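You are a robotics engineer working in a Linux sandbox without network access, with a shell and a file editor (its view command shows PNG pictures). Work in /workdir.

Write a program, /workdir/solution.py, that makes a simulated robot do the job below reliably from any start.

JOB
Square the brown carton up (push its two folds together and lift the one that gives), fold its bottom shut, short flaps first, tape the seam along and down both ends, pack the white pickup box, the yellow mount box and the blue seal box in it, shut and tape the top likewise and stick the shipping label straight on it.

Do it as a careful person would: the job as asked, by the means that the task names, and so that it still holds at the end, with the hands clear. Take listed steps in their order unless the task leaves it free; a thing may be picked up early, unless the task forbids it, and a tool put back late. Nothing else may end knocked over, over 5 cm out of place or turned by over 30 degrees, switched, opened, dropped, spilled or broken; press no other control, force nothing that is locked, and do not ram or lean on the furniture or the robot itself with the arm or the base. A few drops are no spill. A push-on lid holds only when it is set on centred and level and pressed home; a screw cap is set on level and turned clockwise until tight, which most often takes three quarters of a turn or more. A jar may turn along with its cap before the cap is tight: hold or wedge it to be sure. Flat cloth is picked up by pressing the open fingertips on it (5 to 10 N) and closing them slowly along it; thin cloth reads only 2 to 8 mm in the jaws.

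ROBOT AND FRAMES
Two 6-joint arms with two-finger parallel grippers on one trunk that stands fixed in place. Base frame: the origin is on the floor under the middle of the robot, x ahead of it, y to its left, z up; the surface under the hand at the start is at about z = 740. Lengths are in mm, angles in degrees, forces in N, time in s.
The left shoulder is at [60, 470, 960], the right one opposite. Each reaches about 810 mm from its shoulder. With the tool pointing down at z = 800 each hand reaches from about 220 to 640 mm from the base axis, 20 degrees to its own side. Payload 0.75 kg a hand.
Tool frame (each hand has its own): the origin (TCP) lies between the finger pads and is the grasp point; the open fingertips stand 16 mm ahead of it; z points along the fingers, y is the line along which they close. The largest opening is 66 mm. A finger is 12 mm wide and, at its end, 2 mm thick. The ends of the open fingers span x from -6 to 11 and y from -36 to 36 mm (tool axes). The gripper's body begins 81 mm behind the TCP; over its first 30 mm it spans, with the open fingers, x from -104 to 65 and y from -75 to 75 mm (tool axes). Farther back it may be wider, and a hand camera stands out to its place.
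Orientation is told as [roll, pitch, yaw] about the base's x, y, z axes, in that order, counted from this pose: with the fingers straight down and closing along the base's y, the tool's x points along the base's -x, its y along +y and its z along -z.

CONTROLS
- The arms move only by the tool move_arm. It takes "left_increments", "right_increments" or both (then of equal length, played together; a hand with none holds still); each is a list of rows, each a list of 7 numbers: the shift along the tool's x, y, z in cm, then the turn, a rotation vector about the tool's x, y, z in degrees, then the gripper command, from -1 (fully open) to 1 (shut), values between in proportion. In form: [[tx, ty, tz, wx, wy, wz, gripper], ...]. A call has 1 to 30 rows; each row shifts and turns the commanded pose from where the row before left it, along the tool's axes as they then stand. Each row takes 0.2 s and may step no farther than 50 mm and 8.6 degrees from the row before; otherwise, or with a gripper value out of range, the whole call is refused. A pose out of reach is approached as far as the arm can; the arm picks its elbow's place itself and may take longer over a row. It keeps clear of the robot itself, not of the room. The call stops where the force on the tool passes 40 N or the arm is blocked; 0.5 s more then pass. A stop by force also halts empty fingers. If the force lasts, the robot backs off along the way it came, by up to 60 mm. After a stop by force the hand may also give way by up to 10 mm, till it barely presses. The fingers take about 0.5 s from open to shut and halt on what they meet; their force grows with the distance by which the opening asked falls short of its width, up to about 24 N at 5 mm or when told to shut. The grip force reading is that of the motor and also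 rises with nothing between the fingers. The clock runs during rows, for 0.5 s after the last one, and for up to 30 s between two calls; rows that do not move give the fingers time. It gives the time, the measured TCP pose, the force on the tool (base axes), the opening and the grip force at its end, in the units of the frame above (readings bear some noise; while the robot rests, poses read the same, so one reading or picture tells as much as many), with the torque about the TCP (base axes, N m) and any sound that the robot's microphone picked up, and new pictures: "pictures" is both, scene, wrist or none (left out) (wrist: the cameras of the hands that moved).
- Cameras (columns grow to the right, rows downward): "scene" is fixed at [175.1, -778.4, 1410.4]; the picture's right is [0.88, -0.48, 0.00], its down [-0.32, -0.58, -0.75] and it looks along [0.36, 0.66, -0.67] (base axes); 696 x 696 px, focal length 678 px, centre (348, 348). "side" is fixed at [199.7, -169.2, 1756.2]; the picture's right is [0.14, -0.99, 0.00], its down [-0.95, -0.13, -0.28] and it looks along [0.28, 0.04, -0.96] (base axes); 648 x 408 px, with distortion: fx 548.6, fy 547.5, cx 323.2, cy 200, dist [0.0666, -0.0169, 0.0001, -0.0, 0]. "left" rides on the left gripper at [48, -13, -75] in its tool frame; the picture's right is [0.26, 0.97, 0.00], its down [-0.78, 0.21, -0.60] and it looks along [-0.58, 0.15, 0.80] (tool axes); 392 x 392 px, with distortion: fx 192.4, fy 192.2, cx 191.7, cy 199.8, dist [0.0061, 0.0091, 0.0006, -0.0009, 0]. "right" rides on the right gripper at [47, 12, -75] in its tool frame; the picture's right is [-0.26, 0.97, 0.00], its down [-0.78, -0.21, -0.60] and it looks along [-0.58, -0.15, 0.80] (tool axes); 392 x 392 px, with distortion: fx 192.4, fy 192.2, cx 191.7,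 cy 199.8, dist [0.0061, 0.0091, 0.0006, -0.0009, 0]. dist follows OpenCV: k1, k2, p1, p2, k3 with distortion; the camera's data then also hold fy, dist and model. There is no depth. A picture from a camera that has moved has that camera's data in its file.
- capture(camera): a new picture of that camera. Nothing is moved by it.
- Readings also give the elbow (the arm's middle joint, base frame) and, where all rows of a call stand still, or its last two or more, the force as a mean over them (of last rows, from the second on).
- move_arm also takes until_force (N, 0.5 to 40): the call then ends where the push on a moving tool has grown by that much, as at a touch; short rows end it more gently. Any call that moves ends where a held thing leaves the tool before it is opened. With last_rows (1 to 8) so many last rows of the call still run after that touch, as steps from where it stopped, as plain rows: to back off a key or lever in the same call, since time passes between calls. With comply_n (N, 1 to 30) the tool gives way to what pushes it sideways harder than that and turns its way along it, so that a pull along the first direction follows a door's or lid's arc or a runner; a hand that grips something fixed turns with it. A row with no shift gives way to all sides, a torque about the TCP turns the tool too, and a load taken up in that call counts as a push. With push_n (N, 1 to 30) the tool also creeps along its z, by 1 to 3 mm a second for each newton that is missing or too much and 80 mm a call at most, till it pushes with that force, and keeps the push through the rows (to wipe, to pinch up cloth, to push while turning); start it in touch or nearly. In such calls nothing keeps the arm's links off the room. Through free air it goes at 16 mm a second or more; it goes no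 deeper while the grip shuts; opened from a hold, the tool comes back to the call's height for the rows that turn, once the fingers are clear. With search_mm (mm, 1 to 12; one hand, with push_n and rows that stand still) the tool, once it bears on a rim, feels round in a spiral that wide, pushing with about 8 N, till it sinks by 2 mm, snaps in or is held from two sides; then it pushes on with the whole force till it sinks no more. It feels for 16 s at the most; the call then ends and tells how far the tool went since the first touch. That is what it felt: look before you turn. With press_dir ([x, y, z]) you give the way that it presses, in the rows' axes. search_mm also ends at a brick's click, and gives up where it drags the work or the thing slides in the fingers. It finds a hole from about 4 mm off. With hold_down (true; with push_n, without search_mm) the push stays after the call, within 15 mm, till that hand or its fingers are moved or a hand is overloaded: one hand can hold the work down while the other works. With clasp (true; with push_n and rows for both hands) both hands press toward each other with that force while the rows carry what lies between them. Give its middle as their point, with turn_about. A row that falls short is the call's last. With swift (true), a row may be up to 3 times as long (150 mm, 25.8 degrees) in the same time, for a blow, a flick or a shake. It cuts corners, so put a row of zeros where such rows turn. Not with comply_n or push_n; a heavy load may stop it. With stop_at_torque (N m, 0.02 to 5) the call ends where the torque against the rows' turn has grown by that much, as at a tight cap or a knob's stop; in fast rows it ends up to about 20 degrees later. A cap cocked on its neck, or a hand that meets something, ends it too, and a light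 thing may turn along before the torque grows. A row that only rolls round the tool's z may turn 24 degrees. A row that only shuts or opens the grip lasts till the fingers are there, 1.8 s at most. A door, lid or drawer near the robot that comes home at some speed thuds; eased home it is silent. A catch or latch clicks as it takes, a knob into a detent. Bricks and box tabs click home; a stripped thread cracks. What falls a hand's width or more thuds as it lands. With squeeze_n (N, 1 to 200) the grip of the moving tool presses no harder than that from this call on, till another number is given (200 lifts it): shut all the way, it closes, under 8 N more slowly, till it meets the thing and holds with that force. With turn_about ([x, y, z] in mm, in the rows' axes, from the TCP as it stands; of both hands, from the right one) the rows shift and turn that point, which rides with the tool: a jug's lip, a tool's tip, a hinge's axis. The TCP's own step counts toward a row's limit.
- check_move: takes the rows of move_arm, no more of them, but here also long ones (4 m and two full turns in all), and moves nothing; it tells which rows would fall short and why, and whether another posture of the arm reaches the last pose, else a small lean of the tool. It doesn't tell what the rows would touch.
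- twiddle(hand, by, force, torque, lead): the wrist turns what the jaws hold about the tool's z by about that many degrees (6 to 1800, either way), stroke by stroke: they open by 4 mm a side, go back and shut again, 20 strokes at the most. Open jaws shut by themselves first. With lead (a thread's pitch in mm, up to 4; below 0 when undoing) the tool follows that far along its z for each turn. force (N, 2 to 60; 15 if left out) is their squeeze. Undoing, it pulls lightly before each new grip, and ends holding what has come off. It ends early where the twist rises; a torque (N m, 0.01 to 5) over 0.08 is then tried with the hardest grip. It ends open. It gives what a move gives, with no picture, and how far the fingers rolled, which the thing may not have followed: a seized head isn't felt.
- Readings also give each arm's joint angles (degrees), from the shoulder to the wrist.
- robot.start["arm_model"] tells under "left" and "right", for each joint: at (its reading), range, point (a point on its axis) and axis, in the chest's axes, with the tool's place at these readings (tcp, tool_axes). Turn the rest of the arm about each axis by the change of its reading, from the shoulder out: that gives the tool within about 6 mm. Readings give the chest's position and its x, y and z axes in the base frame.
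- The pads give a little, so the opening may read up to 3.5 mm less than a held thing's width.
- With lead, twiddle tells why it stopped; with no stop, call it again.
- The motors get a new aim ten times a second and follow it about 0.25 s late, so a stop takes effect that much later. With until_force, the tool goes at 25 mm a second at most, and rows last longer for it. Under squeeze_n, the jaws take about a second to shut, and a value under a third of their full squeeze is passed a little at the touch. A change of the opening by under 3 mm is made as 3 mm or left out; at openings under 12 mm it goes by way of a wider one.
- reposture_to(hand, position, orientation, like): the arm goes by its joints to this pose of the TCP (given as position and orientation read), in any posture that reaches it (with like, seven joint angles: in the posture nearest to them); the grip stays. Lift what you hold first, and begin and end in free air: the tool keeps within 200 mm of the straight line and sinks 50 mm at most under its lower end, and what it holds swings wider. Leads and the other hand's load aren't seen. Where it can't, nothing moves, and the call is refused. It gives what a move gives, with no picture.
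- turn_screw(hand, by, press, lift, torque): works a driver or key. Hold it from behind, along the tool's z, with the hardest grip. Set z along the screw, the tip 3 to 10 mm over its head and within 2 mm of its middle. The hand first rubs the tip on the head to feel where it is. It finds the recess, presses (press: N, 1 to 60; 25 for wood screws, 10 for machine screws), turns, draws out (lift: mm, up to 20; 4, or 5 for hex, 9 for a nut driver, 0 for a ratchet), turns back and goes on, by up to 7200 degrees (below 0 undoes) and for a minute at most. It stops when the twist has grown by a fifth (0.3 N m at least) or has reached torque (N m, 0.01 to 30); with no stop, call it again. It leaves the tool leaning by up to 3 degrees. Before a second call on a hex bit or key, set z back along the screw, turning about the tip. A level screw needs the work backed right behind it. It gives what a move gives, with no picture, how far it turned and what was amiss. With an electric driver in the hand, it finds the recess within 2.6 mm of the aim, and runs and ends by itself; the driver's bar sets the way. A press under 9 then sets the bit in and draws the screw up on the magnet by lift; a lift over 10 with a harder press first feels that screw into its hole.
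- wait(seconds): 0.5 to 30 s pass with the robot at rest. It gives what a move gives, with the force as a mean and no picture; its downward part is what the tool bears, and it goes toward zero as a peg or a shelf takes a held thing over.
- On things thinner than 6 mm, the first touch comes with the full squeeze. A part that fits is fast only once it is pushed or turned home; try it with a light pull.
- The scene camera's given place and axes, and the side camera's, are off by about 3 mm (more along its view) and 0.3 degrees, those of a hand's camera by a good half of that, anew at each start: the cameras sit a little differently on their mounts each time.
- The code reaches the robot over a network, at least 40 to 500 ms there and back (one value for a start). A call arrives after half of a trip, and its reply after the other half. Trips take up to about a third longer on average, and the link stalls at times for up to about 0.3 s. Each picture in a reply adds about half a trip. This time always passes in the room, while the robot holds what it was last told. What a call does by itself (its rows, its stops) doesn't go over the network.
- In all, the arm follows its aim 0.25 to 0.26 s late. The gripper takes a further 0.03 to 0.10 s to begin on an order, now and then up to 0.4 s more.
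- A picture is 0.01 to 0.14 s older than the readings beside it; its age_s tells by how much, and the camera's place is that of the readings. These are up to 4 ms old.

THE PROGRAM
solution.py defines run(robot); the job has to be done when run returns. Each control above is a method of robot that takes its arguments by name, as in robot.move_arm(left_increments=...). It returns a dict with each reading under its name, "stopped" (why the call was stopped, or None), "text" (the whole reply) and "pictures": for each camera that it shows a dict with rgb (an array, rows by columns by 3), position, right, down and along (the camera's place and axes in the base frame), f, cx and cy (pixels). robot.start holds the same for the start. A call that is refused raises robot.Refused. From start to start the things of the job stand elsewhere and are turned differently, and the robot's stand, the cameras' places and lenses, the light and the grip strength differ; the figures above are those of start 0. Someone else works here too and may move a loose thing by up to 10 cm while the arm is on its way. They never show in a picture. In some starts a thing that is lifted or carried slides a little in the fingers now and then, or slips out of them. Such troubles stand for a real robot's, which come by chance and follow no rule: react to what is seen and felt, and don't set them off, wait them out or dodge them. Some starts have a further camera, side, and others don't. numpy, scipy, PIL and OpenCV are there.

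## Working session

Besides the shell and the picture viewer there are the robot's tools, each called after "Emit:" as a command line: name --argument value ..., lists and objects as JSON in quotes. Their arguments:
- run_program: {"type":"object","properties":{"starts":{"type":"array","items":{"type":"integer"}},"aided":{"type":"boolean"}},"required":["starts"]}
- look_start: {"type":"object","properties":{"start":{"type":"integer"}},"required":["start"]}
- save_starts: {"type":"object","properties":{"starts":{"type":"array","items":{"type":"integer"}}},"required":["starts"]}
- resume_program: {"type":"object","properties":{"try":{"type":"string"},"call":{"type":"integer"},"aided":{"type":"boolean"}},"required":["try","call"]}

Start 0 reads:
clock: 0.0
left_position: [345.4, 70.0, 1013.6]
left_orientation: [0.8, 0.5, -0.2]
left_force: [0.6, -0.6, 1.1]
left_torque: [0.0, -0.01, -0.04]
left_opening: 66.0
left_gripper_force: 0.1
left_joint angles: [54.5, 28.4, 0.0, 58.2, 0.0, 94.3, 54.3]
left_elbow: [173.1, 310.8, 1196.0]
right_position: [331.1, -254.8, 1072.8]
right_orientation: [-0.6, 0.7, 0.1]
right_force: [-0.5, 1.0, -0.3]
right_torque: [0.02, 0.01, -0.01]
right_opening: 66.0
right_gripper_force: 0.1
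right_joint angles: [38.4, -1.9, 0.0, 89.8, 0.0, 93.0, 38.3]
right_elbow: [99.1, -439.0, 1261.8]
chest position: [-0.0, 0.1, 960.0]
chest axes: [[1.0, -0.0002, 0.0], [0.0002, 1.0, 0.0], [0.0, 0.0, 1.0]]
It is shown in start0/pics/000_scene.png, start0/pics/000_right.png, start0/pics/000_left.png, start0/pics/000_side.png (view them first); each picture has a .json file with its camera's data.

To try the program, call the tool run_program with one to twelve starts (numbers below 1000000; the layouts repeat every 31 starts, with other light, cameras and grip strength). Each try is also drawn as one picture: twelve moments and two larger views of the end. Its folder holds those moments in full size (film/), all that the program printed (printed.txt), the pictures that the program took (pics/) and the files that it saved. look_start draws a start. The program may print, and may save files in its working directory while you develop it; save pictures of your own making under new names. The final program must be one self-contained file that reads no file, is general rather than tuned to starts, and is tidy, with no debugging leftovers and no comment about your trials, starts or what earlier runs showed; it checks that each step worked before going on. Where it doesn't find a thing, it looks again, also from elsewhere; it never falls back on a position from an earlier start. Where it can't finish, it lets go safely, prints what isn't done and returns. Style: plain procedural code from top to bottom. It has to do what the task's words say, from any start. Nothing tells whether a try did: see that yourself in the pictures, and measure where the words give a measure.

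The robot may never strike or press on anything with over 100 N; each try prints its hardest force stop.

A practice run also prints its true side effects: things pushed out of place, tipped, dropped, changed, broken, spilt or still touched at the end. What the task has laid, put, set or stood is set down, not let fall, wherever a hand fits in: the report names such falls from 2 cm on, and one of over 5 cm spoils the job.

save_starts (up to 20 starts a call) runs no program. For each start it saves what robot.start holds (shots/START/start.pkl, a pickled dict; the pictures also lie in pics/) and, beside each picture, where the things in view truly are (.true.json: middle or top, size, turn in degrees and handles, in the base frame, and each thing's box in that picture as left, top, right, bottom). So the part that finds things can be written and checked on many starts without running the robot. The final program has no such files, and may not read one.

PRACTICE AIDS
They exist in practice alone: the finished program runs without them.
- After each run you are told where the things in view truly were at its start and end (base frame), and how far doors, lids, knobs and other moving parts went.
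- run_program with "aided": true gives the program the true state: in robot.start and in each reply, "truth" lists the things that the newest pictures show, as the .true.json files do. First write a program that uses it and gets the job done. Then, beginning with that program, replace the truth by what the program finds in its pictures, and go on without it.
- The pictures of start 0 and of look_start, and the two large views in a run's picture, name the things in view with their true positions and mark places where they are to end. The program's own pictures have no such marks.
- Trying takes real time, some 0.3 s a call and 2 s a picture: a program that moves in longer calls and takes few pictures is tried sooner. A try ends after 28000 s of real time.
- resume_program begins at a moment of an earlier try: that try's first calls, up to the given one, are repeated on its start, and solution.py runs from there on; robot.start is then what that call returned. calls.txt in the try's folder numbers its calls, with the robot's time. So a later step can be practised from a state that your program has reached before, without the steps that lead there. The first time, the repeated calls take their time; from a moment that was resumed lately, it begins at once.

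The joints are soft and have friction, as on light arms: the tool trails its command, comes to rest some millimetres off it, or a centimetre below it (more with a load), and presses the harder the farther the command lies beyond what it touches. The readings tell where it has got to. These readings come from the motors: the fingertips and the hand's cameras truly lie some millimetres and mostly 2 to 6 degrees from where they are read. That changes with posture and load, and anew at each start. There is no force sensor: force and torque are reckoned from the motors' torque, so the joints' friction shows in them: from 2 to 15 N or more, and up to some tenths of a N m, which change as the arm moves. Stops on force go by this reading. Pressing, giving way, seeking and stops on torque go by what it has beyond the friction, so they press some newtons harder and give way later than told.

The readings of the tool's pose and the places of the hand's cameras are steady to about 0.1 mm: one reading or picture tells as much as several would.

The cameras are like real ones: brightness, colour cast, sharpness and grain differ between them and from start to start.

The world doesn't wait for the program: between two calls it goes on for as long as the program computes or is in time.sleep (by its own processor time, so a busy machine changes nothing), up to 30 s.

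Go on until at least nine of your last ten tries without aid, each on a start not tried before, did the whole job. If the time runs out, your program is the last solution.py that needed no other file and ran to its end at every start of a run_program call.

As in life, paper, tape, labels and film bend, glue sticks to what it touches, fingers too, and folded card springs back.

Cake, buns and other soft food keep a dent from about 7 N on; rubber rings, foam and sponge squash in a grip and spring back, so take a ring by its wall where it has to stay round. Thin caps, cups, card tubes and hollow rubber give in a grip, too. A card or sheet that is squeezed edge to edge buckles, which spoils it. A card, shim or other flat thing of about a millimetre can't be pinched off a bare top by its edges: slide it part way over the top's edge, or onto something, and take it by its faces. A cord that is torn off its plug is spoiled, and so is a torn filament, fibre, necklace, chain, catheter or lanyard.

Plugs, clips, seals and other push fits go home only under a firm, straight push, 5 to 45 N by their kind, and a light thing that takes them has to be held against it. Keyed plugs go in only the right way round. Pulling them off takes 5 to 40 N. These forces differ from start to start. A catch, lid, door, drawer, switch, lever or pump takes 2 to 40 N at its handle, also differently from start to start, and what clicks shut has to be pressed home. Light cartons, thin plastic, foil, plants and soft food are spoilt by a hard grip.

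```bash
cd /workdir; ls -laR . | head -50; nproc; free -g; python3 -V; cat start0/pics/*.json
```

```text
.:
total 16
drwxr-xr-x  4 agent agent 4096 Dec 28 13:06 .
drwxr-xr-x 22 root  root  4096 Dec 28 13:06 ..
drwxr-xr-x  2 agent agent 4096 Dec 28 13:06 pics
drwxr-xr-x  3 agent agent 4096 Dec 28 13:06 start0

./pics:
total 8
drwxr-xr-x 2 agent agent 4096 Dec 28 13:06 .
drwxr-xr-x 4 agent agent 4096 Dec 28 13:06 ..

./start0:
total 12
drwxr-xr-x 3 agent agent 4096 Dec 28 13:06 .
drwxr-xr-x 4 agent agent 4096 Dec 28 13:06 ..
drwxr-xr-x 2 agent agent 4096 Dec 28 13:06 pics

./start0/pics:
total 1584
drwxr-xr-x 2 agent agent   4096 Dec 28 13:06 .
drwxr-xr-x 3 agent agent   4096 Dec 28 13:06 ..
-rw-r--r-- 1 agent agent    273 Jan  1  1970 000_left.json
-rw-r--r-- 1 agent agent 239772 Jan  1  1970 000_left.png
-rw-r--r-- 1 agent agent    276 Jan  1  1970 000_right.json
-rw-r--r-- 1 agent agent 218376 Jan  1  1970 000_right.png
-rw-r--r-- 1 agent agent    197 Jan  1  1970 000_scene.json
-rw-r--r-- 1 agent agent 757093 Jan  1  1970 000_scene.png
-rw-r--r-- 1 agent agent    273 Jan  1  1970 000_side.json
-rw-r--r-- 1 agent agent 375270 Jan  1  1970 000_side.png
2
               total        used        free      shared  buff/cache   available
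Mem:               3           0           3           0           0           3
Swap:              0           0           0
Python 3.13.15
{"position": [298.9, 55.6, 1089.0], "right": [-0.2532, 0.9673, 0.0157], "down": [0.7816, 0.1949, 0.5926], "along": [0.5701, 0.1623, -0.8053], "f": 192.4, "cx": 191.7, "cy": 199.8, "fy": 192.2, "dist": [0.0061, 0.0091, 0.0006, -0.0009, 0], "model": "radial", "age_s": 0.021}{"position": [284.5, -241.1, 1148.4], "right": [0.2538, 0.9672, -0.0127], "down": [0.7837, -0.198, 0.5888], "along": [0.5669, -0.1595, -0.8082], "f": 192.4, "cx": 191.7, "cy": 199.8, "fy": 192.2, "dist": [0.0061, 0.0091, 0.0006, -0.0009, 0], "model": "radial", "age_s": 0.026}{"position": [175.1, -778.4, 1410.4], "right": [0.8787, -0.4774, 0.0], "down": [-0.3177, -0.5847, -0.7464], "along": [0.3564, 0.6559, -0.6654], "f": 678.4, "cx": 348.0, "cy": 348.0, "age_s": 0.028}{"position": [199.7, -169.2, 1756.2], "right": [0.1361, -0.9907, 0.0], "down": [-0.9515, -0.1307, -0.2785], "along": [0.2759, 0.0379, -0.9604], "f": 548.6, "cx": 323.2, "cy": 200.0, "fy": 547.5, "dist": [0.0666, -0.0169, 0.0001, -0.0, 0], "model": "radial", "age_s": 0.049}
```

View /workdir/start0/pics/000_scene.png

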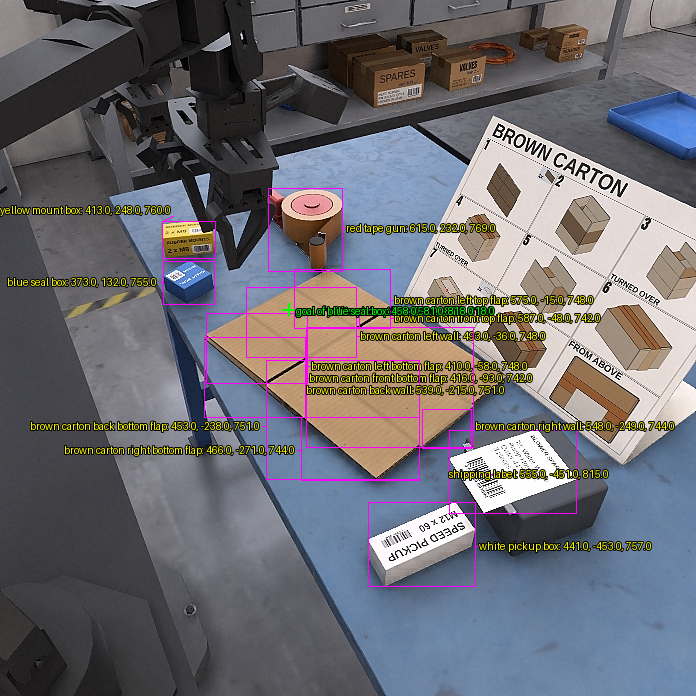

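View /workdir/start0/pics/000_side.png

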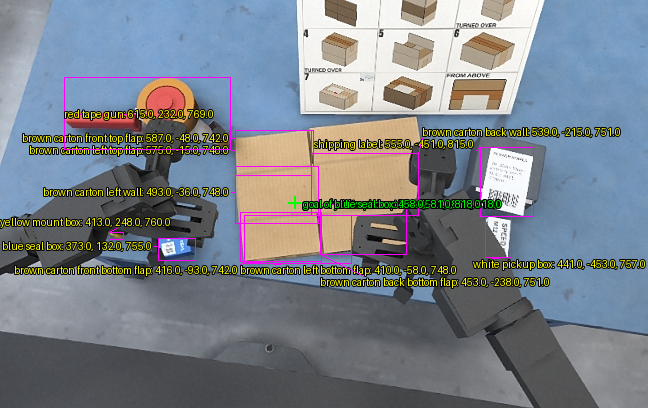

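View /workdir/start0/pics/000_left.png

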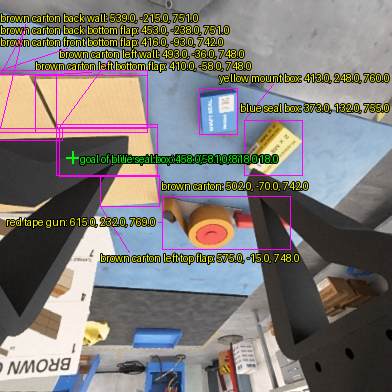

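View /workdir/start0/pics/000_right.png

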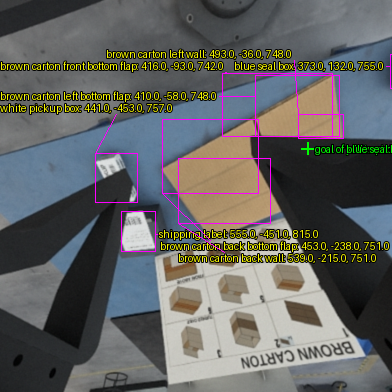

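Emit:
save_starts --starts '[0,1,2,3,4,5,6,7,8,9,10,11,12,13,14,15,16,17,18,19]'

```text
shots/0: start.pkl, pics/000_scene.true.json, pics/000_right.true.json, pics/000_left.true.json, pics/000_side.true.json
shots/1: start.pkl, pics/000_scene.true.json, pics/000_right.true.json, pics/000_left.true.json, pics/000_side.true.json
shots/2: start.pkl, pics/000_scene.true.json, pics/000_right.true.json, pics/000_left.true.json, pics/000_side.true.json
shots/3: start.pkl, pics/000_scene.true.json, pics/000_right.true.json, pics/000_left.true.json, pics/000_side.true.json
shots/4: start.pkl, pics/000_scene.true.json, pics/000_right.true.json, pics/000_left.true.json, pics/000_side.true.json
shots/5: start.pkl, pics/000_scene.true.json, pics/000_right.true.json, pics/000_left.true.json, pics/000_side.true.json
shots/6: start.pkl, pics/000_scene.true.json, pics/000_right.true.json, pics/000_left.true.json, pics/000_side.true.json
shots/7: start.pkl, pics/000_scene.true.json, pics/000_right.true.json, pics/000_left.true.json, pics/000_side.true.json
shots/8: start.pkl, pics/000_scene.true.json, pics/000_right.true.json, pics/000_left.true.json, pics/000_side.true.json
shots/9: start.pkl, pics/000_scene.true.json, pics/000_right.true.json, pics/000_left.true.json, pics/000_side.true.json
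shots/10: start.pkl, pics/000_scene.true.json, pics/000_right.true.json, pics/000_left.true.json, pics/000_side.true.json
shots/11: start.pkl, pics/000_scene.true.json, pics/000_right.true.json, pics/000_left.true.json, pics/000_side.true.json
shots/12: start.pkl, pics/000_scene.true.json, pics/000_right.true.json, pics/000_left.true.json, pics/000_side.true.json
shots/13: start.pkl, pics/000_scene.true.json, pics/000_right.true.json, pics/000_left.true.json, pics/000_side.true.json
shots/14: start.pkl, pics/000_scene.true.json, pics/000_right.true.json, pics/000_left.true.json, pics/000_side.true.json
shots/15: start.pkl, pics/000_scene.true.json, pics/000_right.true.json, pics/000_left.true.json, pics/000_side.true.json
shots/16: start.pkl, pics/000_scene.true.json, pics/000_right.true.json, pics/000_left.true.json, pics/000_side.true.json
shots/17: start.pkl, pics/000_scene.true.json, pics/000_right.true.json, pics/000_left.true.json, pics/000_side.true.json
shots/18: start.pkl, pics/000_scene.true.json, pics/000_right.true.json, pics/000_left.true.json, pics/000_side.true.json
shots/19: start.pkl, pics/000_scene.true.json, pics/000_right.true.json, pics/000_left.true.json, pics/000_side.true.json
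```

Emit:
save_starts --starts '[20,21,22,23,24,25,26,27,28,29,30]'

```text
shots/20: start.pkl, pics/000_scene.true.json, pics/000_right.true.json, pics/000_left.true.json, pics/000_side.true.json
shots/21: start.pkl, pics/000_scene.true.json, pics/000_right.true.json, pics/000_left.true.json, pics/000_side.true.json
shots/22: start.pkl, pics/000_scene.true.json, pics/000_right.true.json, pics/000_left.true.json, pics/000_side.true.json
shots/23: start.pkl, pics/000_scene.true.json, pics/000_right.true.json, pics/000_left.true.json, pics/000_side.true.json
shots/24: start.pkl, pics/000_scene.true.json, pics/000_right.true.json, pics/000_left.true.json, pics/000_side.true.json
shots/25: start.pkl, pics/000_scene.true.json, pics/000_right.true.json, pics/000_left.true.json, pics/000_side.true.json
shots/26: start.pkl, pics/000_scene.true.json, pics/000_right.true.json, pics/000_left.true.json, pics/000_side.true.json
shots/27: start.pkl, pics/000_scene.true.json, pics/000_right.true.json, pics/000_left.true.json, pics/000_side.true.json
shots/28: start.pkl, pics/000_scene.true.json, pics/000_right.true.json, pics/000_left.true.json, pics/000_side.true.json
shots/29: start.pkl, pics/000_scene.true.json, pics/000_right.true.json, pics/000_left.true.json, pics/000_side.true.json
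shots/30: start.pkl, pics/000_scene.true.json, pics/000_right.true.json, pics/000_left.true.json, pics/000_side.true.json
```

```bash
cd /workdir; ls -R shots/0; python3 -c "
import json
d=json.load(open('shots/0/pics/000_scene.true.json'))
print(type(d))
for t in (d if isinstance(d,list) else d.items()): print(t)
import pickle
s=pickle.load(open('shots/0/start.pkl','rb'))
for k,v in s.items():
    if k=='pictures':
        for c,p in v.items(): print(c,{kk:(vv if kk!='rgb' else vv.shape) for kk,vv in p.items()})
    else: print(k,v)
"; pip list 2>/dev/null
```

```text
shots/0:
pics
start.pkl

shots/0/pics:
000_left.json
000_left.png
000_left.true.json
000_right.json
000_right.png
000_right.true.json
000_scene.json
000_scene.png
000_scene.true.json
000_side.json
000_side.png
000_side.true.json
<class 'dict'>
('time_s', 0.0)
('things', [{'name': 'brown carton', 'centre': [502.0, -70.0, 742.0], 'size': [220.0, 101.0, 4.0], 'yaw': -75.0, 'tilt': 0, 'foot_top_z': [740.0, 743.0]}, {'name': 'white pickup box', 'centre': [441.0, -453.0, 757.0], 'size': [110.0, 40.0, 34.0], 'yaw': 178.0, 'tilt': 0, 'foot_top_z': [740.0, 774.0], 'box': [368, 502, 475, 586]}, {'name': 'brown carton inside', 'top': [458.0, -81.0, 818.0], 'size': [208.0, 138.0], 'yaw': -75.0}, {'name': 'yellow mount box', 'centre': [413.0, 248.0, 760.0], 'size': [85.0, 46.0, 40.0], 'yaw': -18.0, 'tilt': 0, 'foot_top_z': [740.0, 780.0], 'box': [162, 221, 215, 258]}, {'name': 'blue seal box', 'centre': [373.0, 132.0, 755.0], 'size': [56.0, 56.0, 30.0], 'yaw': -160.0, 'tilt': 0, 'foot_top_z': [740.0, 770.0], 'box': [163, 261, 214, 304]}, {'name': 'shipping label', 'centre': [555.0, -451.0, 815.0], 'size': [76.0, 114.0, 0.0], 'yaw': -97.0, 'tilt': 0, 'foot_top_z': [814.0, 816.0], 'box': [449, 430, 576, 513]}, {'name':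 'brown carton left bottom flap', 'centre': [410.0, -58.0, 748.0], 'handles': [[388.0, -88.0, 749.0]], 'moves': 'turns', 'axis': [0.25, -0.97, 0.03], 'pivot': [447.0, -48.0, 748.0], 'now': 0.0, 'shut_open': [90.0, 0.0], 'box': [206, 313, 307, 383]}, {'name': 'brown carton left wall', 'centre': [493.0, -36.0, 748.0], 'moves': 'turns', 'axis': [-0.97, -0.25, 0.0], 'pivot': [512.0, -109.0, 749.0], 'now': 2.0, 'shut_open': [90.0, 0.0], 'box': [246, 287, 356, 357]}, {'name': 'brown carton front bottom flap', 'centre': [416.0, -93.0, 742.0], 'handles': [[378.0, -66.0, 742.0]], 'moves': 'turns', 'axis': [-0.25, 0.97, 0.0], 'pivot': [453.0, -83.0, 742.0], 'now': 0.0, 'shut_open': [90.0, 0.0], 'box': [204, 337, 305, 417]}, {'name': 'brown carton back bottom flap', 'centre': [453.0, -238.0, 751.0], 'handles': [[434.0, -280.0, 751.0]], 'moves': 'turns', 'axis': [0.25, -0.97, 0.0], 'pivot': [490.0, -228.0, 751.0], 'now': 0.0, 'shut_open': [90.0, 0.0], 'box': [266, 360, 419, 479]}, {'name': 'brown carton right bottom flap', 'centre': [466.0, -271.0, 744.0], 'handles': [[431.0, -255.0, 744.0]], 'moves': 'turns', 'axis': [-0.25, 0.97, -0.03], 'pivot': [503.0, -261.0, 744.0], 'now': -0.0, 'shut_open': [90.0, 0.0], 'box': [301, 417, 419, 480]}, {'name': 'brown carton left top flap', 'centre': [575.0, -15.0, 748.0], 'handles': [[604.0, -7.0, 748.0]], 'moves': 'turns', 'axis': [-0.25, 0.97, -0.03], 'pivot': [538.0, -24.0, 748.0], 'now': 0.0, 'shut_open': [90.0, 0.0], 'box': [294, 269, 390, 328]}, {'name': 'brown carton front top flap', 'centre': [587.0, -48.0, 742.0], 'handles': [[616.0, -40.0, 742.0]], 'moves': 'turns', 'axis': [0.25, -0.97, 0.0], 'pivot': [551.0, -57.0, 742.0], 'now': 0.0, 'shut_open': [90.0, 0.0], 'box': [359, 308, 390, 328]}, {'name': 'brown carton back wall', 'centre':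 [539.0, -215.0, 751.0], 'moves': 'turns', 'axis': [-0.97, -0.25, 0.0], 'pivot': [567.0, -322.0, 749.0], 'now': 178.0, 'shut_open': [90.0, 0.0], 'box': [306, 327, 473, 447]}, {'name': 'red tape gun', 'centre': [615.0, 232.0, 769.0], 'size': [307.0, 125.0, 58.0], 'yaw': -83.0, 'tilt': 0, 'foot_top_z': [740.0, 798.0], 'handles': [[585.0, 322.0, 769.0]], 'box': [268, 188, 342, 271]}, {'name': 'brown carton right wall', 'centre': [548.0, -249.0, 744.0], 'moves': 'turns', 'axis': [-0.97, -0.25, 0.0], 'pivot': [529.0, -177.0, 743.0], 'now': 2.0, 'shut_open': [90.0, 0.0], 'box': [422, 409, 471, 448]}])
stopped None
text clock: 0.0
left_position: [345.4, 70.0, 1013.6]
left_orientation: [0.8, 0.5, -0.2]
left_force: [0.6, -0.6, 1.1]
left_torque: [0.0, -0.01, -0.04]
left_opening: 66.0
left_gripper_force: 0.1
left_joint angles: [54.5, 28.4, 0.0, 58.2, 0.0, 94.3, 54.3]
left_elbow: [173.1, 310.8, 1196.0]
right_position: [331.1, -254.8, 1072.8]
right_orientation: [-0.6, 0.7, 0.1]
right_force: [-0.5, 1.0, -0.3]
right_torque: [0.02, 0.01, -0.01]
right_opening: 66.0
right_gripper_force: 0.1
right_joint angles: [38.4, -1.9, 0.0, 89.8, 0.0, 93.0, 38.3]
right_elbow: [99.1, -439.0, 1261.8]
chest position: [-0.0, 0.1, 960.0]
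chest axes: [[1.0, -0.0002, 0.0], [0.0002, 1.0, 0.0], [0.0, 0.0, 1.0]]
clock 0.0
left_position [345.4, 70.0, 1013.6]
left_orientation [0.8, 0.5, -0.2]
left_force [0.6, -0.6, 1.1]
left_torque [0.0, -0.01, -0.04]
left_opening 66.0
left_gripper_force 0.1
left_joint angles [54.5, 28.4, 0.0, 58.2, 0.0, 94.3, 54.3]
left_elbow [173.1, 310.8, 1196.0]
right_position [331.1, -254.8, 1072.8]
right_orientation [-0.6, 0.7, 0.1]
right_force [-0.5, 1.0, -0.3]
right_torque [0.02, 0.01, -0.01]
right_opening 66.0
right_gripper_force 0.1
right_joint angles [38.4, -1.9, 0.0, 89.8, 0.0, 93.0, 38.3]
right_elbow [99.1, -439.0, 1261.8]
chest position [-0.0, 0.1, 960.0]
chest axes [[1.0, -0.0002, 0.0], [0.0002, 1.0, 0.0], [0.0, 0.0, 1.0]]
scene {'position': array([ 175.1, -778.4, 1410.4]), 'right': array([ 0.8787, -0.4774,  0.    ]), 'down': array([-0.3177, -0.5847, -0.7464]), 'along': array([ 0.3564,  0.6559, -0.6654]), 'f': 678.4, 'cx': 348.0, 'cy': 348.0, 'age_s': 0.028, 'rgb': (696, 696, 3)}
right {'position': array([ 284.5, -241.1, 1148.4]), 'right': array([ 0.2538,  0.9672, -0.0127]), 'down': array([ 0.7837, -0.198 ,  0.5888]), 'along': array([ 0.5669, -0.1595, -0.8082]), 'f': 192.4, 'cx': 191.7, 'cy': 199.8, 'fy': 192.2, 'dist': array([ 0.0061,  0.0091,  0.0006, -0.0009,  0.    ]), 'model': 'radial', 'age_s': 0.026, 'rgb': (392, 392, 3)}
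left {'position': array([ 298.9,   55.6, 1089. ]), 'right': array([-0.2532,  0.9673,  0.0157]), 'down': array([0.7816, 0.1949, 0.5926]), 'along': array([ 0.5701,  0.1623, -0.8053]), 'f': 192.4, 'cx': 191.7, 'cy': 199.8, 'fy': 192.2, 'dist': array([ 0.0061,  0.0091,  0.0006, -0.0009,  0.    ]), 'model': 'radial', 'age_s': 0.021, 'rgb': (392, 392, 3)}
side {'position': array([ 199.7, -169.2, 1756.2]), 'right': array([ 0.1361, -0.9907,  0.    ]), 'down': array([-0.9515, -0.1307, -0.2785]), 'along': array([ 0.2759,  0.0379, -0.9604]), 'f': 548.6, 'cx': 323.2, 'cy': 200.0, 'fy': 547.5, 'dist': array([ 0.0666, -0.0169,  0.0001, -0.    ,  0.    ]), 'model': 'radial', 'age_s': 0.049, 'rgb': (408, 648, 3)}
arm_model {'left': {'at': [54.5, 28.38, 0.0, 58.23, -0.02, 94.31, 54.25], 'range': [[-175.0, 175.0], [-104.0, 70.0], [0.0, 0.0], [2.0, 178.0], [-175.0, 175.0], [-105.0, 126.0], [-175.0, 175.0]], 'point': [[60.0, 470.0, -48.1], [60.0, 470.0, 0.0], [60.0, 470.0, 0.0], [173.2, 311.3, 235.7], [289.1, 148.7, 247.5], [347.1, 67.5, 253.4], [346.2, 68.8, 148.7]], 'axis': [[0.0, 0.0, -1.0], [0.8141, 0.5807, 0.0], [0.0, 0.0, 0.0], [0.8141, 0.5807, 0.0], [-0.5797, 0.8127, -0.0592], [0.8141, 0.5807, 0.0003], [0.0091, -0.0132, 0.9999]], 'slides': [False, False, False, False, False, False, False], 'tcp': [345.4, 70.1, 53.7], 'tool_axes': [[-1.0, 0.0034, 0.0083], [0.0035, 0.9999, 0.0132], [-0.0083, 0.0132, -0.9999]]}, 'right': {'at': [38.45, -1.87, 0.0, 89.82, -0.01, 93.0, 38.3], 'range': [[-175.0, 175.0], [-104.0, 70.0], [0.0, 0.0], [2.0, 178.0], [-175.0, 175.0], [-105.0, 126.0], [-175.0, 175.0]], 'point': [[60.0, -470.0, -48.0], [60.0, -470.0, 0.0], [60.0, -470.0, 0.0], [98.9, -439.1, 301.8], [255.5, -314.8, 308.9], [333.8, -252.7, 312.5], [332.4, -253.7, 207.8]], 'axis': [[0.0, 0.0, 1.0],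 [-0.6218, 0.7832, 0.0], [0.0, 0.0, 0.0], [-0.6218, 0.7832, 0.0], [0.7827, 0.6214, 0.0358], [-0.6218, 0.7832, -0.0001], [-0.0129, -0.0104, -0.9999]], 'slides': [False, False, False, False, False, False, False], 'tcp': [331.3, -254.7, 112.8], 'tool_axes': [[-0.9999, -0.0017, 0.0121], [-0.0018, 0.9999, -0.0104], [-0.0121, -0.0104, -0.9999]]}}
```

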